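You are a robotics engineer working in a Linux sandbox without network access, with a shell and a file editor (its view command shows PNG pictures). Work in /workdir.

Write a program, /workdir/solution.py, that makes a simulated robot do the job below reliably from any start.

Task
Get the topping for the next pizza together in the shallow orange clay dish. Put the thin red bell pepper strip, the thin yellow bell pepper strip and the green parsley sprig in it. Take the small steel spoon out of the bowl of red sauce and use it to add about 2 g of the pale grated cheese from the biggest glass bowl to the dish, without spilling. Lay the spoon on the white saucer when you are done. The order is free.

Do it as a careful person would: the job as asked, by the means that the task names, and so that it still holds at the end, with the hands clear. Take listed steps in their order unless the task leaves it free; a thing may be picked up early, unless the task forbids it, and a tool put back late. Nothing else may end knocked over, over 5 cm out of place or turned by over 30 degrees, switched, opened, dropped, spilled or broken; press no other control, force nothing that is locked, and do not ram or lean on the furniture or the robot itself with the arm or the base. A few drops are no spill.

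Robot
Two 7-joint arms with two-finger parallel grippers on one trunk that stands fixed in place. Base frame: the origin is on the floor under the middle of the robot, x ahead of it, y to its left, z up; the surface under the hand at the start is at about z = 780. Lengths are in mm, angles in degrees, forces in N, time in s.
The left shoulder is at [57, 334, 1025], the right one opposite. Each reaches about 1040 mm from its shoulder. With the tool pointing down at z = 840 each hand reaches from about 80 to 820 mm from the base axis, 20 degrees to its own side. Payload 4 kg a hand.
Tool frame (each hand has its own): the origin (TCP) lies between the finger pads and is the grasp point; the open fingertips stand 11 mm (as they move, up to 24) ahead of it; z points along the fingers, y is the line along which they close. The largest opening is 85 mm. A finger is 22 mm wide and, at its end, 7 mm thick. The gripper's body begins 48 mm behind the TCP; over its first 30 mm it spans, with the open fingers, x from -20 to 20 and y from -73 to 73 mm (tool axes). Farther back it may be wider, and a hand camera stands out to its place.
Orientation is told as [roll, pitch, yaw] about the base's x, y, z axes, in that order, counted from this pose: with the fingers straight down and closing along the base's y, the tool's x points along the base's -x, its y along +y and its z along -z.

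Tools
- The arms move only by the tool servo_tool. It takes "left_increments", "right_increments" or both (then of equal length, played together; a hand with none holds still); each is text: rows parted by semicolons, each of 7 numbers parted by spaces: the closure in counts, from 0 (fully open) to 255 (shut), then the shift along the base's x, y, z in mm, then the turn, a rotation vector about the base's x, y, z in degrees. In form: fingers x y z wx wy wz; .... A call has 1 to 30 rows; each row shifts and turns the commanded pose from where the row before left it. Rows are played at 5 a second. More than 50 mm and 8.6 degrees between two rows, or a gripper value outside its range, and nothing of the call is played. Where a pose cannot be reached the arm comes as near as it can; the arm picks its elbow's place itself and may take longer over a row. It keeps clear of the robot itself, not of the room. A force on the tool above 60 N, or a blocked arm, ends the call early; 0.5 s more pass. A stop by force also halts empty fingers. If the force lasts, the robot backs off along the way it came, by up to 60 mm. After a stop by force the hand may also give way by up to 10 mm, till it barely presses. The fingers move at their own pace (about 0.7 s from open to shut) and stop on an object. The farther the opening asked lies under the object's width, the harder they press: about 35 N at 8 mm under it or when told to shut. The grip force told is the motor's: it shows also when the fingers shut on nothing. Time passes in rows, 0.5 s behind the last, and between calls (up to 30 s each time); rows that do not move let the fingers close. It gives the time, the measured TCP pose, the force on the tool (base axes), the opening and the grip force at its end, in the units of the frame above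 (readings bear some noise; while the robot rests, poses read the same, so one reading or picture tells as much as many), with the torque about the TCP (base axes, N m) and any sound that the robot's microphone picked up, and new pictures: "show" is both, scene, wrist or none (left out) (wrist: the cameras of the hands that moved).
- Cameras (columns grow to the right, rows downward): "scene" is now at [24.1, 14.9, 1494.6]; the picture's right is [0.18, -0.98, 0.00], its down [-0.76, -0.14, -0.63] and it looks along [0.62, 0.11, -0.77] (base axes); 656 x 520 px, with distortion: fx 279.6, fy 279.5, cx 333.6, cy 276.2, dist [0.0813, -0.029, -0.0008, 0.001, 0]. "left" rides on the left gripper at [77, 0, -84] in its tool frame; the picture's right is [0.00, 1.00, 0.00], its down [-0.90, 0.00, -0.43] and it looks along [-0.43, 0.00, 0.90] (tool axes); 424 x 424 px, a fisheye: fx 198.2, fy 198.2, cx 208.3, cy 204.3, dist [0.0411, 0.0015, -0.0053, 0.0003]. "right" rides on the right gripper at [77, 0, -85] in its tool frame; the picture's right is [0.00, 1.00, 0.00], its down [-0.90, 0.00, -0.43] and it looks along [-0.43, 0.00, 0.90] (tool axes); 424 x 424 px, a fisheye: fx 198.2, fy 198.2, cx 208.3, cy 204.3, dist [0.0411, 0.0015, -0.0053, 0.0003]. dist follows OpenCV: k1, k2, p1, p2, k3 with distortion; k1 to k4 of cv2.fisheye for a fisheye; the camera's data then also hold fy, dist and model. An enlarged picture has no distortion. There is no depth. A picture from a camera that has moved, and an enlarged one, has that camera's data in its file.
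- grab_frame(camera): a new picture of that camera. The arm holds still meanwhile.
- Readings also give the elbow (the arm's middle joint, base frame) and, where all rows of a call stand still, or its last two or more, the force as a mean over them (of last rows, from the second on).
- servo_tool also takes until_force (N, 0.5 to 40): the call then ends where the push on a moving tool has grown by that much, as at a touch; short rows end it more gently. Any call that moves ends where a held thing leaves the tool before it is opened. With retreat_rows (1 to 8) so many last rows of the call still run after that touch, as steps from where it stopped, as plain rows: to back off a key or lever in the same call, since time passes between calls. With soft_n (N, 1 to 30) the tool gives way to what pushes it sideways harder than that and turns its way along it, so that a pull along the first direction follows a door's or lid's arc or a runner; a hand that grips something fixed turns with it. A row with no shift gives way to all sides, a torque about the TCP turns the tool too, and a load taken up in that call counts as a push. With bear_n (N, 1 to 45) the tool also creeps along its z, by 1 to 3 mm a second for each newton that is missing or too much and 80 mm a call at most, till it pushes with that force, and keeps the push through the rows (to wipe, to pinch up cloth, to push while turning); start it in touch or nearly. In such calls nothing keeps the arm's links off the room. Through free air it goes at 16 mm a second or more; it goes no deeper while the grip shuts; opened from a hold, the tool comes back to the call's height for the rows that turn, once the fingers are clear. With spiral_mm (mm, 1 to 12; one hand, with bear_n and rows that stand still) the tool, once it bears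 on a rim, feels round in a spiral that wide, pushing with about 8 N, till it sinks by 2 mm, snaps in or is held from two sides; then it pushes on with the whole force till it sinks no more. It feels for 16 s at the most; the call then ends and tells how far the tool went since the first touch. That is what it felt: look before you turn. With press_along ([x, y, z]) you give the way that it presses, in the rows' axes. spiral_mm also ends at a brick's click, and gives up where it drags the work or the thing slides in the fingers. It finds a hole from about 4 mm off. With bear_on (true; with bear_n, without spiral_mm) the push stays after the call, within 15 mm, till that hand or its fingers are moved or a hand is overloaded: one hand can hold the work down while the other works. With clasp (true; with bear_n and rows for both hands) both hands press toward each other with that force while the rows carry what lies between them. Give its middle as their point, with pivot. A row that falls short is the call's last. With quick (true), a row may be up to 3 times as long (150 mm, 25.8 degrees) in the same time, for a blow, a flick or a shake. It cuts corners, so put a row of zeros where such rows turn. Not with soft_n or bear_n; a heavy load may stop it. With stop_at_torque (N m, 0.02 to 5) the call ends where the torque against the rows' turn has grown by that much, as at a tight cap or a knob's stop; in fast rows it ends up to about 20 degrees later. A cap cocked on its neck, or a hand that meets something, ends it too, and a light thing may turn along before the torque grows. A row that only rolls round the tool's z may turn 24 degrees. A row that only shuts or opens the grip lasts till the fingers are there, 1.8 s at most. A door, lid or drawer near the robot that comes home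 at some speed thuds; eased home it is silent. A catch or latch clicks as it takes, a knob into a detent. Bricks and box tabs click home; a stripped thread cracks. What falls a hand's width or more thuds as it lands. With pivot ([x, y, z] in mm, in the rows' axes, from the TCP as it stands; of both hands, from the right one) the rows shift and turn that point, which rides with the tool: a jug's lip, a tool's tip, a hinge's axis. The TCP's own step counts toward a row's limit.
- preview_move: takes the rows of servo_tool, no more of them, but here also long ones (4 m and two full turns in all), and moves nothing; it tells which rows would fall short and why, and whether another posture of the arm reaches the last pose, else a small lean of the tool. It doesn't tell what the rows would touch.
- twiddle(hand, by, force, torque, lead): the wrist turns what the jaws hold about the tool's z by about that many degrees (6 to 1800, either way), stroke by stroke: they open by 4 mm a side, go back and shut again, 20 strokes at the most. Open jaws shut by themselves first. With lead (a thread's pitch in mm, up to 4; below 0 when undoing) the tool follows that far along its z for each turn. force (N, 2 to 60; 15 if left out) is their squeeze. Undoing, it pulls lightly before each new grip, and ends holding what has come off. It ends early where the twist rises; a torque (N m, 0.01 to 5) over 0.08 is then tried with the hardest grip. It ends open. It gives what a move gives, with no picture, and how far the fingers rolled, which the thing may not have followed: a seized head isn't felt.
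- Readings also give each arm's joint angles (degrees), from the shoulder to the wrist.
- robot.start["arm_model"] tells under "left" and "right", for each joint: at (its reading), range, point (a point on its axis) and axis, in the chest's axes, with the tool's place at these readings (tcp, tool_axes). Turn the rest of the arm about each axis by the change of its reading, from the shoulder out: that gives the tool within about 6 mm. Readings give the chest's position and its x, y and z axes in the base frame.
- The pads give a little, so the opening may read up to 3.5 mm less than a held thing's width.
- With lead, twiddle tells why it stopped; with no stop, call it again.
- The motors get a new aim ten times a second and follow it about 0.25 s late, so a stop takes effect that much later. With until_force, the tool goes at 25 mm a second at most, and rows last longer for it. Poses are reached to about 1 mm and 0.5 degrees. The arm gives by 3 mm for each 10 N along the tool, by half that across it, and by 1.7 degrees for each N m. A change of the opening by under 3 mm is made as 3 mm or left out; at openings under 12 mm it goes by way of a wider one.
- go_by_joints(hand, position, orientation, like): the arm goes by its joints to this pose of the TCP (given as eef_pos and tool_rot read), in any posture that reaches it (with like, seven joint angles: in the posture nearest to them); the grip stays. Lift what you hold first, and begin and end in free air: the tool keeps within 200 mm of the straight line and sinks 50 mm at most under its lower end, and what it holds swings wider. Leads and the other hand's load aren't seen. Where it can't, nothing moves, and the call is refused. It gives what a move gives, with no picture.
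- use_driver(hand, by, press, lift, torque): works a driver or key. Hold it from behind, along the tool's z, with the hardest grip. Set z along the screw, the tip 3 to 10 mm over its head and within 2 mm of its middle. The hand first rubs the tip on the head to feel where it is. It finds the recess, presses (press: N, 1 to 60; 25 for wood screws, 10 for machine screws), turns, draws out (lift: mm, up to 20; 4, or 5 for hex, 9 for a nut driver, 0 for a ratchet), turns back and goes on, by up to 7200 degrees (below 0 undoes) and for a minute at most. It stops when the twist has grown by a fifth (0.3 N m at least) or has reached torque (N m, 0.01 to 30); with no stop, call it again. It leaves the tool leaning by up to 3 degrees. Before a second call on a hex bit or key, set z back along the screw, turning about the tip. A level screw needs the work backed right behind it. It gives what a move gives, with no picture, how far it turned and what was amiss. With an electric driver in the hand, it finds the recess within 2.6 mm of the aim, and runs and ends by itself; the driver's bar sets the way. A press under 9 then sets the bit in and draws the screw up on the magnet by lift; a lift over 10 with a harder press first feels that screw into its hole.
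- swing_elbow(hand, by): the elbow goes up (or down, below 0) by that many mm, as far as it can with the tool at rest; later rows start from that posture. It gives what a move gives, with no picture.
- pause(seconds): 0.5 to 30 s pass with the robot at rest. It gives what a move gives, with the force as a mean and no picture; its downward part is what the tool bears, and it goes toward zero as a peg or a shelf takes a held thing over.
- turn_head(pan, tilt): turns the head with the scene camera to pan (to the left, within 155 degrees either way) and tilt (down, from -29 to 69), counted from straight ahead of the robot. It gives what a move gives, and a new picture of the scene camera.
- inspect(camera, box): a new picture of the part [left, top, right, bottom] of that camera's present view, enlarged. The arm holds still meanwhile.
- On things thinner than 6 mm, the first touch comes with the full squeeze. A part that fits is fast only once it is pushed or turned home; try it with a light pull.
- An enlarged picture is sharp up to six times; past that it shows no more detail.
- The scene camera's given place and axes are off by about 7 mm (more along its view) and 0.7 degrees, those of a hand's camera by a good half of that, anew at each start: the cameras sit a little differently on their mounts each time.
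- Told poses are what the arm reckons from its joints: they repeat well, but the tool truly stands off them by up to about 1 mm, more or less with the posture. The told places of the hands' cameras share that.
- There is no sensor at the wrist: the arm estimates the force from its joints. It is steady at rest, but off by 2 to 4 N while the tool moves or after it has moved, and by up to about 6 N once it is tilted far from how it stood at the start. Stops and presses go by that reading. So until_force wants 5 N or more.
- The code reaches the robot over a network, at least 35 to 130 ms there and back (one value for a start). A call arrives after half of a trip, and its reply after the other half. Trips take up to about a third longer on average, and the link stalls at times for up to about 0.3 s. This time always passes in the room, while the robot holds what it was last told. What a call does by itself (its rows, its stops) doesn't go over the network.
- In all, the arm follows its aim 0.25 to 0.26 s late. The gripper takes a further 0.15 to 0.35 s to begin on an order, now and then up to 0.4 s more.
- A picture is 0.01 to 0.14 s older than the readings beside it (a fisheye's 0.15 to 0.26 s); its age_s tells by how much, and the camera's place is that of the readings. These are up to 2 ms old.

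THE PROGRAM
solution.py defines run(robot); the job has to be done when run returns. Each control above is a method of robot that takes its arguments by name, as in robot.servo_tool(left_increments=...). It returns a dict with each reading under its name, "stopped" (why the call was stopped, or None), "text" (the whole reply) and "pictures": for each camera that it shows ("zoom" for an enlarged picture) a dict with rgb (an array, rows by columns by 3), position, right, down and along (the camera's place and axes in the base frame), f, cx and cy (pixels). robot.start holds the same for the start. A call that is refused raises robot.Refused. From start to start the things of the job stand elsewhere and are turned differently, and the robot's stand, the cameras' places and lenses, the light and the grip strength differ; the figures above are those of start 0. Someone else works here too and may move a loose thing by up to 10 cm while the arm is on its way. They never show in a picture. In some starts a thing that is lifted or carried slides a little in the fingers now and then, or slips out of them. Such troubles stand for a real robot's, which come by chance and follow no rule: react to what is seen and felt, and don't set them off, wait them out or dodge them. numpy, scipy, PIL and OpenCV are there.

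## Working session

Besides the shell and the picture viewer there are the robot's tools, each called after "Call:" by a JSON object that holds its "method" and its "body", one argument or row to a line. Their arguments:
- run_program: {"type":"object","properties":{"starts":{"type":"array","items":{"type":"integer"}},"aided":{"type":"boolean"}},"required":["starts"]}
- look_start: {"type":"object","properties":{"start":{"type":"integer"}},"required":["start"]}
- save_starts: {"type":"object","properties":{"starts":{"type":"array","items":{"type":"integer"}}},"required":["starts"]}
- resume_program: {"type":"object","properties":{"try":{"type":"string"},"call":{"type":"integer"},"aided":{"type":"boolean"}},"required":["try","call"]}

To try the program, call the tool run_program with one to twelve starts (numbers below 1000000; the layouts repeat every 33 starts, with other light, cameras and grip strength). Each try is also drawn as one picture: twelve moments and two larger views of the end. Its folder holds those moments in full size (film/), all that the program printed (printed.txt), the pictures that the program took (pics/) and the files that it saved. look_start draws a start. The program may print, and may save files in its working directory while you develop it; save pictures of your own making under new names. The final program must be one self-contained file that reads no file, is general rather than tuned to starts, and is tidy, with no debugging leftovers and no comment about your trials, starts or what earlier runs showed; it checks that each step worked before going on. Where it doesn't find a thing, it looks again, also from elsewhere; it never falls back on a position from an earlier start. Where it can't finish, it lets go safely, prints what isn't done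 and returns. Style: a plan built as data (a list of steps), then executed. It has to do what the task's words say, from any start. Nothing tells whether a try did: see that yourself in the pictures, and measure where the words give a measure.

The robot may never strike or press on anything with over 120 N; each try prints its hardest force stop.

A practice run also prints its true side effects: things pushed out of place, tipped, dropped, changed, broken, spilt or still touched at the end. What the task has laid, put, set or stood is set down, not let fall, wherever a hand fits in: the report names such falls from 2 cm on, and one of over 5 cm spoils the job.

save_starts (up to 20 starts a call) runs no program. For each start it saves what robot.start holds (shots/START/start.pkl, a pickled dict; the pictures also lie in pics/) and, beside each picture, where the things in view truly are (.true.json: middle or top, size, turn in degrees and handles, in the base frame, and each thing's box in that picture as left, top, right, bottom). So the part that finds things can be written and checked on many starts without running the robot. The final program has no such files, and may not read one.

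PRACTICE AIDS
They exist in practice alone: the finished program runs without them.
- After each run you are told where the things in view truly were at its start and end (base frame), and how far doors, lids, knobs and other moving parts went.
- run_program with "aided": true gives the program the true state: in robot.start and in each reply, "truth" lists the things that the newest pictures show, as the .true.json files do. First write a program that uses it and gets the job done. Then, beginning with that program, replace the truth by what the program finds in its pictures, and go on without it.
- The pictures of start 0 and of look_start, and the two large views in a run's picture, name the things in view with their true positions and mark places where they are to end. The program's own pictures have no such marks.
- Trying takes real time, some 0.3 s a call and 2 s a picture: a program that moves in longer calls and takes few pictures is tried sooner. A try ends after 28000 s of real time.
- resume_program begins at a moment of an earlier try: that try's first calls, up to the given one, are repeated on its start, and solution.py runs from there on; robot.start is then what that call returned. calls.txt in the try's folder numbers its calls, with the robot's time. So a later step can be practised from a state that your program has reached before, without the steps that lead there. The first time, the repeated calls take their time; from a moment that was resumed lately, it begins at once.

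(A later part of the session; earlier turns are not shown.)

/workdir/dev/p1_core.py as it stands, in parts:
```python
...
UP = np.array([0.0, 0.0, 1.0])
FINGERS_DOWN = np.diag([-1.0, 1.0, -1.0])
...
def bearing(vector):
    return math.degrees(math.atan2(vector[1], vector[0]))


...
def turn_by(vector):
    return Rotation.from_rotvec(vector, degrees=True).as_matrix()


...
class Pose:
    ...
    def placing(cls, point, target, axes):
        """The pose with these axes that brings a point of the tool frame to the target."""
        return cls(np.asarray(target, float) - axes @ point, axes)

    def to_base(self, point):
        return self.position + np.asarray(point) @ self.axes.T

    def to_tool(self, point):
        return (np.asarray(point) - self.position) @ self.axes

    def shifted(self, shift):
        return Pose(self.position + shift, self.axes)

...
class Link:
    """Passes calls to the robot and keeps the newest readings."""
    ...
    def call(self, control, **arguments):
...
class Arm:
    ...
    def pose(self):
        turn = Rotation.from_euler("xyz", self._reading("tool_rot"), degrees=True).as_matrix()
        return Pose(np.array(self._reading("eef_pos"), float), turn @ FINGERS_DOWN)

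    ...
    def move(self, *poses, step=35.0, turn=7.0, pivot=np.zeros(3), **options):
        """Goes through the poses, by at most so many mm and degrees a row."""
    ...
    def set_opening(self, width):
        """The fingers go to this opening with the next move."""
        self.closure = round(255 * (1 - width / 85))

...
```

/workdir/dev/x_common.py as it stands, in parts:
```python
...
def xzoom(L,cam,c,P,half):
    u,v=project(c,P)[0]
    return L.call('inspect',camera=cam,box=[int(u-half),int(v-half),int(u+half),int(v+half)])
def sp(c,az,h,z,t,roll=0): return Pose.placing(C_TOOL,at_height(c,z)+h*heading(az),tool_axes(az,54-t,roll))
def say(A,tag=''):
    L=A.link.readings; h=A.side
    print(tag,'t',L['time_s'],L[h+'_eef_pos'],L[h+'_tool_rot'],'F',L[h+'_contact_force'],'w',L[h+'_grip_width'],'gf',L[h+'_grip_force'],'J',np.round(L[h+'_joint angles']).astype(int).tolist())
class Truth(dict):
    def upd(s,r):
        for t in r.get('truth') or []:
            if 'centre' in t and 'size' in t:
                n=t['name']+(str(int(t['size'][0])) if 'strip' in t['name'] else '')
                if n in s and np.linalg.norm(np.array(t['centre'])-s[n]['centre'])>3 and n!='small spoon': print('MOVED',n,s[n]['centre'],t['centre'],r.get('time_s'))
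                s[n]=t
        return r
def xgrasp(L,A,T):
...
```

```bash
cd /workdir; cat > dev/e16.py <<'EOF'
def run(robot):
    L=Link(robot); A=Arm(L,'left'); B=Arm(L,'right'); T=Truth(); T.upd(robot.start)
    B.move(Pose(np.array([420,-520,1050.]),FINGERS_DOWN))
    T.upd(L.call('turn_head',pan=0,tilt=55))
    for k in range(3):
        try: xgrasp(L,A,T); break
        except Setback as e:
            print(e); say(A,'lost'); print(L.readings['text']); A.set_opening(28); A.move(A.pose.shifted(40*UP),show='wrist'); T.upd(L.readings); print(T['small spoon'])
            xzoom(L,'left',L.readings['pictures']['left'],T['small spoon']['centre'],60); return
    c=T['grated cheese bowl']['centre']; d=T['clay dish']['centre']
    for k in range(40):
        try: A.move(sp((c,d)[k%2],-92,0,870,0),step=15,turn=4,show='wrist')
        except Setback as e: print(e); return
        T.upd(L.readings); t=T['small spoon']
        print(k,L.readings['time_s'],A.width,A.squeeze,A.pose.to_tool(t['centre']).round(0),t['yaw'],t['tilt'])
        if k%4==0: L.call('inspect',camera='left',box=[168,150,258,240])
EOF
cat dev/p1_core.py dev/x_common.py dev/e16.py > solution.py
```

```text
(no output)
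```

Call:
{"method": "run_program", "body": {
  "starts": [4,6,1,9,10,11],
  "aided": true
}}

```text
start 4: the program ran to its end; ended at 157 s after 61 calls; force stops 0; side effects: sauce spoon is still touched; picture: runs/019_start4/film.png
truly, at the start (base frame, mm): clay dish middle [640.0, -140.0, 793.0], turned -90.0 degrees; bell pepper strip middle [440.0, -44.0, 782.0], turned 68.0 degrees; parsley sprig middle [513.0, -439.0, 784.0], turned 106.0 degrees; small spoon middle [568.0, -324.0, 806.0], turned 126.0 degrees; grated cheese bowl middle [579.0, 46.0, 807.0], turned -93.0 degrees; saucer top [535.0, 317.0, 784.0], turned -4.0 degrees; pizza sauce bowl middle [580.0, -340.0, 799.0], turned 90.0 degrees; sweetcorn bowl middle [755.0, -306.0, 799.0], turned -90.0 degrees; saucer middle [535.0, 317.0, 788.0], turned -4.0 degrees; diced tomato bowl middle [771.0, -228.0, 799.0], turned -90.0 degrees; bread slice middle [826.0, -476.0, 813.0]; bread slice middle [844.0, -458.0, 800.0]; serving board middle [864.0, -444.0, 788.0], turned -61.0 degrees; olive bowl middle [878.0, -255.0, 803.0], turned -90.0 degrees
truly, at the end (base frame, mm): clay dish middle [640.0, -140.0, 793.0], turned -90.0 degrees; bell pepper strip middle [440.0, -44.0, 782.0], turned 68.0 degrees; parsley sprig middle [513.0, -439.0, 784.0], turned 106.0 degrees; small spoon middle [647.0, -120.0, 867.0], turned 91.0 degrees; grated cheese bowl middle [579.0, 46.0, 807.0], turned -93.0 degrees; saucer top [535.0, 317.0, 784.0], turned -4.0 degrees; chilli flake bowl middle [823.0, 18.0, 795.0], turned -90.0 degrees; diced tomato bowl middle [771.0, -228.0, 799.0], turned -90.0 degrees; pizza seasoning bowl middle [880.0, -85.0, 795.0], turned -90.0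 degrees; oregano bowl middle [885.0, -23.0, 795.0], turned -90.0 degrees; sweetcorn bowl middle [755.0, -306.0, 799.0], turned -90.0 degrees; pizza sauce bowl middle [580.0, -340.0, 799.0], turned 90.0 degrees; olive bowl middle [878.0, -255.0, 803.0], turned -90.0 degrees; saucer middle [535.0, 317.0, 788.0], turned -4.0 degrees; melted butter bowl middle [987.0, 136.0, 802.0], turned -90.0 degrees; basting brush middle [1016.0, 166.0, 831.0], turned 44.0 degrees
grip t 14.9 [544.3, -292.8, 840.6] [0.3, 30.1, 126.3] F [1.8, -1.0, 0.3] w 6.4 gf 32.7 J [49, 58, -6, 60, 7, 33, -2]
0 24.8 6.4 32.1 [17. -1. 50.] 89.0 2
1 28.0 6.4 32.0 [17. -0. 49.] 89.0 1
2 31.3 6.4 32.1 [16. -1. 49.] 89.0 2
3 35.5 6.4 31.6 [16. -0. 50.] 89.0 2
4 38.9 6.4 32.0 [16. -1. 50.] 89.0 2
5 43.0 6.4 32.3 [17. -1. 50.] 89.0 1
6 46.2 6.4 31.4 [17. -0. 50.] 89.0 2
7 49.5 6.4 32.3 [16. -1. 50.] 88.0 6
8 52.9 6.4 32.2 [16. -1. 50.] 87.0 6
9 56.4 6.4 31.3 [16. -1. 50.] 88.0 13
10 59.8 2.8 27.5 [17. -5. 49.] 89.0 88
11 63.1 2.8 27.5 [18. -5. 49.] 89.0 88
12 66.5 2.8 27.6 [17. -5. 49.] 89.0 88
13 69.8 2.8 27.9 [18. -5. 49.] 89.0 88
14 73.2 2.8 27.8 [17. -6. 49.] 89.0 88
15 76.5 2.8 27.9 [18. -5. 49.] 89.0 88
16 80.1 2.8 27.4 [17. -5. 49.] 89.0 88
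17 83.4 2.8 27.5 [17. -5. 49.] 89.0 88
18 86.8 2.8 27.3 [17. -5. 49.] 89.0 88
19 90.1 2.8 27.2 [18. -5. 51.] 89.0 89
20 93.8 2.8 27.8 [18. -5. 51.] 89.0 88
21 97.0 2.8 27.7 [17. -5. 55.] 90.0 87
22 100.3 2.8 27.2 [17. -6. 54.] 90.0 87
23 103.7 2.8 27.5 [17. -6. 54.] 90.0 87
24 107.1 2.4 26.7 [18. -6. 58.] 90.0 88
25 110.6 2.4 27.3 [18. -6. 57.] 91.0 89
26 114.0 2.4 27.1 [19. -6. 59.] 90.0 88
27 117.3 2.4 26.9 [19. -7. 59.] 91.0 88
28 120.7 2.4 26.6 [18. -6. 59.] 91.0 88
29 124.0 2.4 27.0 [18. -6. 59.] 91.0 88
30 127.5 2.4 26.3 [19. -6. 59.] 90.0 89
31 130.8 2.4 26.9 [18. -6. 59.] 91.0 88
32 134.2 2.4 26.9 [19. -6. 58.] 90.0 89
33 137.4 2.4 27.1 [18. -6. 59.] 90.0 89
34 140.5 2.4 26.2 [19. -6. 59.] 90.0 89
35 143.9 2.4 26.3 [19. -6. 59.] 91.0 89
36 147.2 2.4 26.7 [19. -6. 59.] 90.0 89
37 150.6 2.4 26.7 [18. -6. 59.] 90.0 89
38 154.0 2.4 26.2 [18. -6. 59.] 90.0 89
39 157.3 2.4 27.4 [18. -6. 59.] 91.0 89

start 6: the program ran to its end; ended at 180 s after 61 calls; force stops 0; side effects: sauce spoon is still touched; picture: runs/019_start6/film.png
truly, at the start (base frame, mm): bell pepper strip middle [412.0, 222.0, 782.0], turned 74.0 degrees; clay dish middle [473.0, -159.0, 793.0], turned 18.0 degrees; bell pepper strip middle [399.0, 124.0, 782.0], turned -156.0 degrees; parsley sprig middle [379.0, -381.0, 784.0], turned 146.0 degrees; small spoon middle [518.0, -324.0, 806.0], turned 126.0 degrees; grated cheese bowl middle [593.0, 35.0, 807.0], turned 43.0 degrees; saucer top [570.0, 236.0, 784.0], turned 135.0 degrees; pizza sauce bowl middle [530.0, -340.0, 799.0], turned 90.0 degrees; saucer middle [570.0, 236.0, 788.0], turned 135.0 degrees; sweetcorn bowl middle [705.0, -306.0, 799.0], turned -90.0 degrees; diced tomato bowl middle [721.0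, -228.0, 799.0], turned -90.0 degrees; olive bowl middle [828.0, -255.0, 803.0], turned -90.0 degrees; chilli flake bowl middle [773.0, 18.0, 795.0], turned -90.0 degrees; bread slice middle [776.0, -476.0, 813.0]; pizza seasoning bowl middle [830.0, -85.0, 795.0], turned -90.0 degrees
truly, at the end (base frame, mm): bell pepper strip middle [412.0, 222.0, 782.0], turned 74.0 degrees; clay dish middle [473.0, -159.0, 793.0], turned 18.0 degrees; bell pepper strip middle [399.0, 124.0, 782.0], turned -156.0 degrees; parsley sprig middle [379.0, -381.0, 784.0], turned 146.0 degrees; small spoon middle [481.0, -142.0, 862.0], turned 91.0 degrees; grated cheese bowl middle [593.0, 35.0, 807.0], turned 43.0 degrees; saucer top [570.0, 236.0, 784.0], turned 135.0 degrees; pizza sauce bowl middle [530.0, -340.0, 799.0], turned 90.0 degrees; diced tomato bowl middle [721.0, -228.0, 799.0], turned -90.0 degrees; chilli flake bowl middle [773.0, 18.0, 795.0], turned -90.0 degrees; sweetcorn bowl middle [705.0, -306.0, 799.0], turned -90.0 degrees; saucer middle [570.0, 236.0, 788.0], turned 135.0 degrees; pizza seasoning bowl middle [830.0, -85.0, 795.0], turned -90.0 degrees; oregano bowl middle [835.0, -23.0, 795.0], turned -90.0 degrees; olive bowl middle [828.0, -255.0, 803.0], turned -90.0 degrees; bread slice middle [776.0, -476.0, 813.0]
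grip t 17.4 [495.8, -292.2, 840.8] [0.1, 29.9, 125.9] F [0.4, -0.3, 1.5] w 6.5 gf 27.9 J [58, 54, 6, 68, -8, 28, 4]
0 27.3 6.5 28.1 [16. -1. 49.] 87.0 3
1 31.3 6.5 28.0 [16. -1. 49.] 88.0 3
2 35.2 6.5 28.2 [15. -1. 50.] 88.0 3
3 39.0 6.5 28.2 [15. -1. 49.] 88.0 10
4 42.9 6.5 27.3 [15. -1. 50.] 88.0 10
5 46.9 6.5 27.3 [15. -2. 49.] 88.0 10
6 50.7 6.5 27.2 [16. -1. 49.] 88.0 10
7 54.6 2.9 23.6 [14. -5. 50.] 89.0 89
8 58.4 2.9 24.0 [14. -6. 51.] 89.0 89
9 62.5 2.9 23.7 [14. -6. 50.] 89.0 89
10 66.3 2.9 23.5 [14. -6. 51.] 89.0 88
11 70.2 2.9 23.8 [13. -6. 50.] 89.0 89
12 74.0 2.9 24.2 [13. -6. 50.] 89.0 89
13 78.1 2.9 23.6 [15. -6. 50.] 89.0 89
14 82.0 2.9 23.1 [14. -5. 50.] 89.0 89
15 85.8 2.9 23.6 [14. -5. 50.] 89.0 89
16 89.7 2.9 23.9 [14. -6. 50.] 89.0 89
17 93.7 2.9 23.7 [14. -6. 51.] 89.0 89
18 97.6 2.9 23.5 [14. -6. 50.] 89.0 89
19 101.5 2.9 23.4 [14. -6. 53.] 89.0 89
20 105.3 2.9 23.8 [14. -6. 53.] 89.0 89
21 109.3 2.9 23.9 [13. -6. 52.] 89.0 89
22 113.4 2.9 23.4 [14. -6. 53.] 90.0 89
23 117.2 2.9 24.0 [14. -6. 53.] 89.0 89
24 121.1 2.9 23.4 [13. -6. 53.] 89.0 89
25 125.2 2.9 23.9 [14. -6. 53.] 89.0 89
26 129.1 2.9 24.0 [13. -5. 53.] 89.0 89
27 133.0 2.9 23.7 [14. -5. 53.] 89.0 89
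28 136.8 2.9 23.6 [14. -6. 53.] 89.0 89
29 140.8 2.3 23.3 [13. -7. 58.] 91.0 89
30 144.7 2.3 23.3 [14. -7. 58.] 91.0 88
31 148.6 2.3 22.9 [13. -7. 61.] 91.0 89
32 152.4 2.3 22.8 [14. -6. 61.] 91.0 89
33 156.4 2.3 22.9 [13. -7. 61.] 91.0 89
34 160.3 2.3 23.0 [14. -7. 61.] 91.0 89
35 164.2 2.3 23.0 [13. -7. 61.] 91.0 89
36 168.0 2.3 22.9 [13. -6. 60.] 91.0 89
37 172.0 2.3 22.7 [13. -7. 61.] 91.0 89
38 175.9 2.3 23.4 [14. -7. 60.] 91.0 89
39 179.7 2.1 23.2 [14. -6. 63.] 91.0 89

start 1: the program ran to its end; ended at 150 s after 61 calls; force stops 0; side effects: sauce spoon is still touched; picture: runs/019_start1/film.png
truly, at the start (base frame, mm): bell pepper strip middle [427.0, 167.0, 782.0], turned -54.0 degrees; clay dish middle [590.0, -90.0, 793.0], turned -90.0 degrees; parsley sprig middle [376.0, -378.0, 784.0], turned 85.0 degrees; small spoon middle [518.0, -274.0, 806.0], turned 126.0 degrees; grated cheese bowl middle [543.0, 85.0, 807.0], turned 29.0 degrees; saucer top [593.0, 351.0, 784.0], turned -158.0 degrees; pizza sauce bowl middle [530.0, -290.0, 799.0], turned 90.0 degrees; saucer middle [593.0, 351.0, 788.0], turned -158.0 degrees; chilli flake bowl middle [773.0, 68.0, 795.0], turned -90.0 degrees; sweetcorn bowl middle [705.0, -256.0, 799.0], turned -90.0 degrees; diced tomato bowl middle [721.0, -178.0, 799.0], turned -90.0 degrees
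truly, at the end (base frame, mm): bell pepper strip middle [427.0, 167.0, 782.0], turned -54.0 degrees; clay dish middle [590.0, -90.0, 793.0], turned -90.0 degrees; bell pepper strip middle [602.0, -202.0, 782.0], turned 152.0 degrees; parsley sprig middle [376.0, -378.0, 784.0], turned 85.0 degrees; small spoon middle [596.0, -64.0, 870.0], turned 89.0 degrees; grated cheese bowl middle [543.0, 85.0, 807.0], turned 29.0 degrees; saucer top [593.0, 351.0, 784.0], turned -158.0 degrees; chilli flake bowl middle [773.0, 68.0, 795.0], turned -90.0 degrees; diced tomato bowl middle [721.0, -178.0, 799.0], turned -90.0 degrees; pizza seasoning bowl middle [830.0, -34.0, 795.0], turned -90.0 degrees; oregano bowl middle [835.0, 27.0, 795.0], turned -90.0 degrees; sweetcorn bowl middle [705.0, -256.0, 799.0], turned -90.0 degrees; pizza sauce bowl middle [530.0, -290.0, 799.0], turned 90.0 degrees; olive bowl middle [828.0, -204.0, 803.0], turned -90.0 degrees; saucer middle [593.0, 351.0, 788.0], turned -158.0 degrees; melted butter bowl middle [937.0, 186.0, 802.0], turned -90.0 degrees
grip t 16.1 [495.5, -242.9, 841.0] [-0.1, 30.2, 126.3] F [1.9, -1.1, -0.7] w 6.2 gf 34.4 J [51, 49, -3, 79, 5, 22, -2]
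0 25.5 6.2 35.5 [15.  0. 49.] 88.0 2
1 28.5 6.2 35.1 [16. -0. 50.] 88.0 4
2 31.7 6.2 35.0 [15. -0. 49.] 88.0 3
3 34.8 6.2 34.9 [16. -1. 49.] 88.0 3
4 38.0 6.2 34.8 [16. -1. 50.] 88.0 3
5 41.1 6.2 35.3 [16. -0. 49.] 88.0 4
6 44.3 6.2 34.8 [16. -0. 49.] 87.0 7
7 47.5 6.2 34.2 [15. -0. 50.] 88.0 7
8 50.6 6.2 34.5 [15. -1. 49.] 87.0 7
9 53.8 6.2 34.1 [15. -1. 50.] 88.0 7
10 57.0 6.2 34.7 [15. -1. 50.] 87.0 7
11 60.1 6.2 34.4 [16. -0. 50.] 87.0 7
12 63.2 6.2 34.5 [15. -1. 49.] 87.0 7
13 66.4 6.2 34.3 [16. -0. 50.] 88.0 11
14 69.6 6.2 34.6 [15. -1. 49.] 87.0 10
15 72.7 6.2 34.0 [15. -1. 49.] 87.0 11
16 75.9 6.2 34.6 [15. -0. 50.] 87.0 11
17 79.1 6.2 34.2 [16. -0. 50.] 88.0 11
18 82.2 6.2 34.6 [15. -0. 50.] 87.0 11
19 85.4 6.2 34.9 [15. -1. 50.] 87.0 12
20 88.5 2.7 31.0 [16. -5. 49.] 89.0 88
21 91.7 2.7 30.8 [16. -5. 49.] 89.0 88
22 94.9 2.7 30.4 [16. -5. 49.] 89.0 88
23 98.2 2.7 30.4 [17. -5. 49.] 89.0 88
24 101.6 2.7 30.7 [17. -5. 49.] 89.0 88
25 104.8 2.7 30.5 [17. -5. 49.] 89.0 88
26 107.9 2.7 31.2 [17. -5. 49.] 89.0 88
27 111.0 2.7 30.8 [17. -5. 49.] 89.0 89
28 114.2 2.7 31.0 [17. -5. 51.] 89.0 88
29 117.4 2.7 30.6 [17. -5. 50.] 89.0 88
30 120.5 2.7 30.8 [17. -5. 51.] 89.0 88
31 123.8 2.7 30.5 [17. -5. 51.] 89.0 89
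32 127.0 2.7 30.6 [16. -5. 50.] 89.0 88
33 130.4 2.7 30.8 [17. -5. 51.] 90.0 89
34 133.5 2.7 30.6 [16. -5. 51.] 89.0 88
35 137.0 2.7 30.4 [17. -5. 51.] 89.0 89
36 140.2 2.7 30.8 [16. -5. 50.] 89.0 89
37 143.4 2.7 31.0 [17. -6. 50.] 90.0 89
38 146.8 2.7 30.7 [17. -5. 50.] 89.0 89
39 150.0 2.7 30.9 [16. -5. 51.] 89.0 89

start 9: the program ran to its end; ended at 21 s after 13 calls; force stops 0; side effects: small spoon was let fall 4 cm into its place; picture: runs/019_start9/film.png
truly, at the start (base frame, mm): bell pepper strip middle [416.0, 318.0, 782.0], turned 20.0 degrees; clay dish middle [640.0, -40.0, 793.0], turned -90.0 degrees; parsley sprig middle [632.0, 78.0, 784.0], turned 127.0 degrees; small spoon middle [568.0, -224.0, 806.0], turned 126.0 degrees; grated cheese bowl middle [607.0, 231.0, 807.0], turned -141.0 degrees; saucer top [543.0, 392.0, 784.0], turned 3.0 degrees; saucer middle [543.0, 392.0, 788.0], turned 3.0 degrees; pizza sauce bowl middle [580.0, -240.0, 799.0], turned 90.0 degrees; sweetcorn bowl middle [755.0, -206.0, 799.0], turned -90.0 degrees; diced tomato bowl middle [771.0, -128.0, 799.0], turned -90.0 degrees
truly, at the end (base frame, mm): bell pepper strip middle [416.0, 318.0, 782.0], turned 20.0 degrees; clay dish middle [640.0, -40.0, 793.0], turned -90.0 degrees; bell pepper strip middle [604.0, -151.0, 782.0], turned -23.0 degrees; small spoon middle [569.0, -220.0, 807.0], turned 123.0 degrees; grated cheese bowl middle [607.0, 231.0, 807.0], turned -141.0 degrees; saucer top [543.0, 392.0, 784.0], turned 3.0 degrees; pizza sauce bowl middle [580.0, -240.0, 799.0], turned 90.0 degrees; sweetcorn bowl middle [755.0, -206.0, 799.0], turned -90.0 degrees; diced tomato bowl middle [771.0, -128.0, 799.0],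 turned -90.0 degrees; bread slice middle [826.0, -376.0, 813.0]; olive bowl middle [878.0, -155.0, 803.0], turned -90.0 degrees; bread slice middle [844.0, -358.0, 800.0]; serving board middle [864.0, -344.0, 788.0], turned -61.0 degrees; pizza seasoning bowl middle [880.0, 15.0, 795.0], turned -90.0 degrees
grip t 16.6 [545.5, -192.5, 840.0] [0.0, 30.0, 126.0] F [0.8, 2.1, 1.0] w 6.5 gf 43.4 J [34, 51, -22, 80, 28, 24, -12]
the left arm was stopped in row 6 (left hand): the held thing left the tool; the commanded pose is now the measured one
lost t 20.0 [546.4, -192.0, 938.3] [0.3, 29.9, 126.2] F [1.1, 1.8, -1.4] w 0.0 gf 31.2 J [31, 44, -27, 74, 24, 37, -8]
time_s: 20.0
left_eef_pos: [546.4, -192.0, 938.3]
left_tool_rot: [0.3, 29.9, 126.2]
left_contact_force: [1.1, 1.8, -1.4]
left_ft_torque: [-0.36, 0.17, -0.19]
left_grip_width: 0.0
left_grip_force: 31.2
left_joint angles: [30.8, 44.2, -27.1, 73.6, 24.0, 37.0, -7.7]
left_elbow: [313.0, 185.9, 1327.9]
right_eef_pos: [420.1, -519.8, 1049.2]
right_tool_rot: [0.0, 0.0, 0.0]
right_contact_force: [-0.2, -2.2, -0.1]
right_ft_torque: [0.08, -0.1, 0.05]
right_grip_width: 85.3
right_grip_force: 0.1
right_joint angles: [-75.0, 33.2, -78.8, 88.1, 32.7, 85.5, 175.4]
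right_elbow: [108.2, -550.0, 1380.1]
left joints allow a turn about the tool's z of: [210.0, -220.0]
chest position: [0.3, -0.1, 1024.9]
chest axes: [[1.0, 0.0, -0.0001], [0.0, 1.0, 0.0001], [0.0001, -0.0001, 1.0]]
head pan, tilt: [-0.1, 55.0]
stopped in row 6 (left hand): the held thing left the tool; the commanded pose is now the measured one
{'name': 'small spoon', 'centre': [568.0, -220.0, 807.0], 'size': [96.0, 24.0, 12.0], 'yaw': 123.0, 'tilt': 25, 'foot_top_z': [780.0, 834.0]}

start 10: the program ran to its end; ended at 171 s after 56 calls; force stops 0; side effects: small spoon was let fall 5 cm into its place; picture: runs/019_start10/film.png
truly, at the start (base frame, mm): clay dish middle [629.0, -159.0, 793.0], turned 176.0 degrees; parsley sprig middle [450.0, -321.0, 784.0], turned 11.0 degrees; small spoon middle [568.0, -324.0, 806.0], turned 126.0 degrees; grated cheese bowl middle [506.0, 66.0, 807.0], turned -157.0 degrees; saucer top [567.0, 344.0, 784.0], turned 161.0 degrees; pizza sauce bowl middle [580.0, -340.0, 799.0], turned 90.0 degrees; sweetcorn bowl middle [755.0, -306.0, 799.0], turned -90.0 degrees; saucer middle [567.0, 344.0, 788.0], turned 161.0 degrees; diced tomato bowl middle [771.0, -228.0, 799.0], turned -90.0 degrees
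truly, at the end (base frame, mm): clay dish middle [629.0, -159.0, 793.0], turned 176.0 degrees; parsley sprig middle [450.0, -321.0, 784.0], turned 11.0 degrees; small spoon middle [585.0, -113.0, 800.0], turned 138.0 degrees; grated cheese bowl middle [506.0, 66.0, 807.0], turned -157.0 degrees; saucer top [567.0, 344.0, 784.0], turned 161.0 degrees; chilli flake bowl middle [823.0, 18.0, 795.0], turned -90.0 degrees; diced tomato bowl middle [771.0, -228.0, 799.0], turned -90.0 degrees; oregano bowl middle [885.0, -23.0, 795.0], turned -90.0 degrees; pizza seasoning bowl middle [880.0, -85.0, 795.0], turned -90.0 degrees; pizza sauce bowl middle [580.0, -340.0, 799.0], turned 90.0 degrees; sweetcorn bowl middle [755.0, -306.0, 799.0], turned -90.0 degrees; olive bowl middle [878.0, -255.0, 803.0], turned -90.0 degrees; saucer middle [567.0, 344.0, 788.0], turned 161.0 degrees; melted butter bowl middle [987.0, 136.0, 802.0], turned -90.0 degrees; basting brush middle [1016.0, 166.0, 831.0], turned 44.0 degrees
grip t 15.6 [546.0, -291.7, 840.5] [0.1, 30.0, 126.0] F [1.2, -0.8, -0.1] w 6.4 gf 36.9 J [49, 58, -6, 59, 7, 33, -1]
0 25.6 2.9 32.5 [14.  4. 51.] 87.0 91
1 29.8 2.9 32.5 [14.  4. 51.] 88.0 91
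2 34.0 2.9 32.7 [14.  5. 50.] 87.0 91
3 38.1 2.9 32.7 [13.  4. 54.] 87.0 92
4 42.3 2.9 32.9 [13.  5. 53.] 86.0 92
5 46.5 2.9 32.1 [13.  5. 53.] 87.0 92
6 50.6 2.9 32.5 [13.  5. 53.] 86.0 92
7 54.8 2.9 32.4 [13.  5. 53.] 87.0 92
8 58.9 2.9 32.6 [13.  5. 54.] 86.0 92
9 63.1 2.9 31.9 [12.  5. 55.] 87.0 90
10 67.3 2.9 32.8 [12.  5. 55.] 86.0 90
11 71.5 2.4 31.9 [13.  5. 57.] 86.0 92
12 75.7 2.4 32.1 [13.  5. 58.] 86.0 92
13 79.9 2.4 32.0 [12.  5. 57.] 86.0 92
14 84.0 2.4 31.5 [13.  5. 57.] 85.0 93
15 88.2 2.4 31.8 [12.  5. 57.] 86.0 92
16 92.3 2.4 32.1 [13.  5. 60.] 85.0 92
17 96.5 2.4 32.4 [12.  5. 60.] 85.0 93
18 100.7 2.4 31.6 [12.  5. 59.] 85.0 93
19 104.8 2.4 30.9 [12.  5. 60.] 86.0 92
20 109.0 2.0 31.5 [13.  5. 62.] 85.0 92
21 113.2 2.0 31.4 [12.  5. 62.] 85.0 92
22 117.4 2.0 32.0 [12.  5. 61.] 85.0 93
23 121.7 2.0 31.4 [12.  5. 62.] 86.0 92
24 125.8 2.0 31.6 [13.  5. 61.] 85.0 92
25 130.0 1.5 31.1 [13.  5. 67.] 86.0 92
26 134.2 1.5 30.8 [12.  6. 67.] 85.0 93
27 138.3 1.5 30.4 [12.  5. 67.] 86.0 92
28 142.5 1.5 30.3 [13.  5. 67.] 85.0 93
29 146.7 1.5 30.6 [12.  5. 67.] 86.0 92
30 150.9 1.5 30.5 [13.  5. 67.] 85.0 93
31 155.0 1.5 30.5 [12.  5. 67.] 86.0 93
32 159.2 1.5 30.6 [13.  5. 67.] 86.0 92
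33 163.6 1.5 30.7 [12.  4. 67.] 86.0 92
34 167.7 1.5 31.1 [12.  5. 67.] 85.0 93
the left arm was stopped in row 14 (left hand): the held thing left the tool; the commanded pose is now the measured one

start 11: the program ran to its end; ended at 228 s after 62 calls; force stops 0; side effects: sauce spoon is still touched; picture: runs/019_start11/film.png
truly, at the start (base frame, mm): bell pepper strip middle [460.0, 29.0, 782.0], turned -139.0 degrees; clay dish middle [590.0, -40.0, 793.0], turned -90.0 degrees; bell pepper strip middle [386.0, -37.0, 782.0], turned 123.0 degrees; parsley sprig middle [574.0, 102.0, 784.0], turned -30.0 degrees; small spoon middle [518.0, -224.0, 806.0], turned 126.0 degrees; grated cheese bowl middle [480.0, 265.0, 807.0], turned 93.0 degrees; saucer top [563.0, 469.0, 784.0], turned 113.0 degrees; pizza sauce bowl middle [530.0, -240.0, 799.0], turned 90.0 degrees; sweetcorn bowl middle [705.0, -206.0, 799.0], turned -90.0 degrees; diced tomato bowl middle [721.0, -128.0, 799.0], turned -90.0 degrees; olive bowl middle [828.0, -155.0, 803.0], turned -90.0 degrees; bread slice middle [776.0, -376.0, 813.0]; bread slice middle [794.0, -358.0, 800.0]; serving board middle [814.0, -344.0, 788.0], turned -61.0 degrees; pizza seasoning bowl middle [830.0, 15.0, 795.0], turned -90.0 degrees; chilli flake bowl middle [773.0, 118.0, 795.0], turned -90.0 degrees
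truly, at the end (base frame, mm): bell pepper strip middle [460.0, 29.0, 782.0], turned -139.0 degrees; clay dish middle [590.0, -40.0, 793.0], turned -90.0 degrees; bell pepper strip middle [386.0, -37.0, 782.0], turned 123.0 degrees; parsley sprig middle [574.0, 102.0, 784.0], turned -30.0 degrees; small spoon middle [586.0, -12.0, 869.0], turned 87.0 degrees; grated cheese bowl middle [480.0, 265.0, 807.0], turned 93.0 degrees; saucer top [563.0, 469.0, 784.0], turned 113.0 degrees; chilli flake bowl middle [773.0, 118.0, 795.0], turned -90.0 degrees; diced tomato bowl middle [721.0, -128.0, 799.0], turned -90.0 degrees; pizza seasoning bowl middle [830.0, 15.0, 795.0], turned -90.0 degrees; oregano bowl middle [835.0, 77.0, 795.0], turned -90.0 degrees; sweetcorn bowl middle [705.0, -206.0, 799.0], turned -90.0 degrees; pizza sauce bowl middle [530.0, -240.0, 799.0], turned 90.0 degrees; olive bowl middle [828.0, -155.0, 803.0], turned -90.0 degrees; melted butter bowl middle [937.0, 236.0, 802.0], turned -90.0 degrees; basting brush middle [966.0, 266.0, 831.0], turned 44.0 degrees
grip t 17.6 [495.8, -192.0, 841.0] [0.1, 29.8, 126.0] F [3.1, 0.0, 0.8] w 6.5 gf 29.5 J [50, 45, 1, 88, -11, 18, 15]
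0 29.6 6.5 30.1 [17.  0. 50.] 89.0 8
1 34.9 6.5 29.6 [17.  1. 50.] 89.0 8
2 39.9 6.5 30.2 [17.  0. 49.] 88.0 8
3 45.0 6.5 29.9 [17.  0. 50.] 88.0 8
4 50.0 6.5 29.7 [17.  0. 49.] 88.0 8
5 55.2 6.5 29.4 [17.  1. 50.] 89.0 8
6 60.2 6.5 29.2 [17.  0. 50.] 89.0 8
7 65.3 6.5 29.8 [17.  0. 50.] 89.0 8
8 70.3 6.5 29.8 [17.  1. 50.] 88.0 8
9 75.5 6.5 29.1 [16.  1. 50.] 89.0 9
10 80.6 6.5 30.0 [16.  0. 50.] 88.0 9
11 85.6 6.5 29.6 [17.  0. 50.] 89.0 9
12 90.6 6.5 29.0 [17.  1. 50.] 89.0 9
13 96.0 6.5 29.4 [17.  1. 50.] 89.0 9
14 101.0 6.5 29.2 [17.  1. 50.] 89.0 9
15 106.1 6.5 29.9 [16.  1. 50.] 89.0 9
16 111.1 6.5 29.7 [17.  0. 50.] 89.0 10
17 116.3 6.5 29.8 [17.  0. 50.] 89.0 10
18 121.4 6.5 29.2 [17. -0. 50.] 89.0 10
19 126.4 6.5 29.1 [17.  1. 50.] 89.0 10
20 131.4 6.5 29.9 [17.  1. 50.] 89.0 10
21 136.6 6.5 29.4 [17.  1. 49.] 89.0 11
22 141.6 6.5 29.8 [17.  0. 50.] 89.0 11
23 146.7 6.5 29.7 [16.  1. 50.] 89.0 11
24 151.7 6.5 29.6 [17.  1. 50.] 89.0 11
25 156.9 6.5 29.9 [17.  0. 50.] 89.0 11
26 161.9 6.5 29.4 [17.  1. 50.] 89.0 12
27 167.1 6.5 29.7 [17.  1. 50.] 89.0 12
28 172.3 6.5 29.7 [17.  0. 49.] 89.0 12
29 177.5 6.5 29.5 [17.  0. 50.] 89.0 12
30 182.6 6.5 29.6 [17.  1. 50.] 89.0 13
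31 187.6 6.5 30.0 [16.  1. 49.] 89.0 13
32 192.6 6.5 29.9 [17.  1. 50.] 89.0 13
33 197.8 6.5 29.8 [17.  0. 50.] 89.0 13
34 202.8 6.5 29.7 [16.  0. 50.] 89.0 13
35 207.9 6.5 29.0 [16.  1. 49.] 89.0 14
36 212.9 6.5 28.7 [16.  0. 50.] 89.0 14
37 218.1 6.5 29.8 [16.  1. 50.] 89.0 14
38 223.2 6.5 29.6 [17.  1. 50.] 89.0 14
39 228.2 2.8 26.5 [14.  6. 51.] 87.0 92
```

```bash
cd /workdir
cat > /tmp/grasp.py <<'EOF'
import pickle,itertools
exec(open('/workdir/dev/p1_core.py').read())
def spoon_axes(az,pitch,roll=0): return turn_by(UP*az)@turn_by([0,pitch,0])@turn_by([roll,0,0])   # columns a,s,n
def fingers(w):
    P=[]
    for back,lo,hi,hx in [(0,0,7,11),(6,0,8,11),(13,0,10,11),(20,0,12,11),(26,0,13,11),(38,0,20,14),(53,0,36,18),(70,0,50,18),(87,0,60,20)]:
        for sg in (1,-1):
            for y in (lo,(lo+hi)/2,hi):
                for x in np.linspace(-hx,hx,9): P.append((x,sg*(w/2+y),24.2-back))
    return np.array(P)
def clear(P):
    r=np.hypot(P[:,0],P[:,1]); ro=43-np.clip(818-P[:,2],0,40)*0.12
    d=np.hypot(np.maximum(np.maximum(r-ro,ro-3-r),0),np.maximum(P[:,2]-818,0))
    return d.min()
S=spoon_axes(0,24); end=np.array([-63,0,830.0])
for rho in (0,25,35,45,55):
  for beta in (20,36,50):
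    best=None
    for ov,x0 in itertools.product(np.arange(10,28,.5),(-4,0,4,7)):
        b=math.radians(beta)
        # tool axes in the handle frame for an edge grip
        T=np.array([[math.sin(b),0,math.cos(b)],[0,-1,0],[math.cos(b),0,-math.sin(b)]])
        R=spoon_axes(0,24,-rho)@T
        g=Pose.placing(np.array([x0,0,24.2]),end+ov*S[:,0],R)
        if x0-ov*math.sin(b)<-13: continue
        P=g.to_base(fingers(15)); c=min(clear(P),clear(g.to_base(fingers(3))))
        if c>=2.5 and (best is None or ov>best[0]): best=(ov,x0,round(c,1),P[np.hypot(P[:,0],P[:,1])>80,2].min().round(),round(bearing(R[:,2])),round(np.linalg.det(R)))
    print(rho,beta,best)
EOF
python3 /tmp/grasp.py
```

```text
0 20 (np.float64(21.5), -4, np.float64(2.6), np.float64(840.0), 0, 1)
0 36 (np.float64(22.0), 0, np.float64(2.9), np.float64(858.0), 0, 1)
0 50 (np.float64(22.5), 7, np.float64(2.6), np.float64(865.0), 0, 1)
25 20 (np.float64(20.5), -4, np.float64(2.8), np.float64(830.0), -11, 1)
25 36 (np.float64(19.5), 7, np.float64(2.7), np.float64(833.0), -25, 1)
25 50 (np.float64(18.5), 7, np.float64(2.7), np.float64(841.0), -47, 1)
35 20 (np.float64(20.0), -4, np.float64(2.7), np.float64(825.0), -15, 1)
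35 36 (np.float64(19.0), 7, np.float64(2.6), np.float64(825.0), -32, 1)
35 50 (np.float64(18.0), 7, np.float64(2.7), np.float64(836.0), -53, 1)
45 20 (np.float64(19.5), -4, np.float64(2.5), np.float64(819.0), -18, 1)
45 36 (np.float64(18.5), 7, np.float64(2.9), np.float64(823.0), -36, 1)
45 50 (np.float64(18.0), 7, np.float64(2.6), np.float64(827.0), -56, 1)
55 20 (np.float64(19.5), 7, np.float64(2.7), np.float64(810.0), -20, 1)
55 36 (np.float64(18.5), 7, np.float64(2.6), np.float64(819.0), -39, 1)
55 50 (np.float64(17.5), 7, np.float64(2.8), np.float64(824.0), -57, 1)
```

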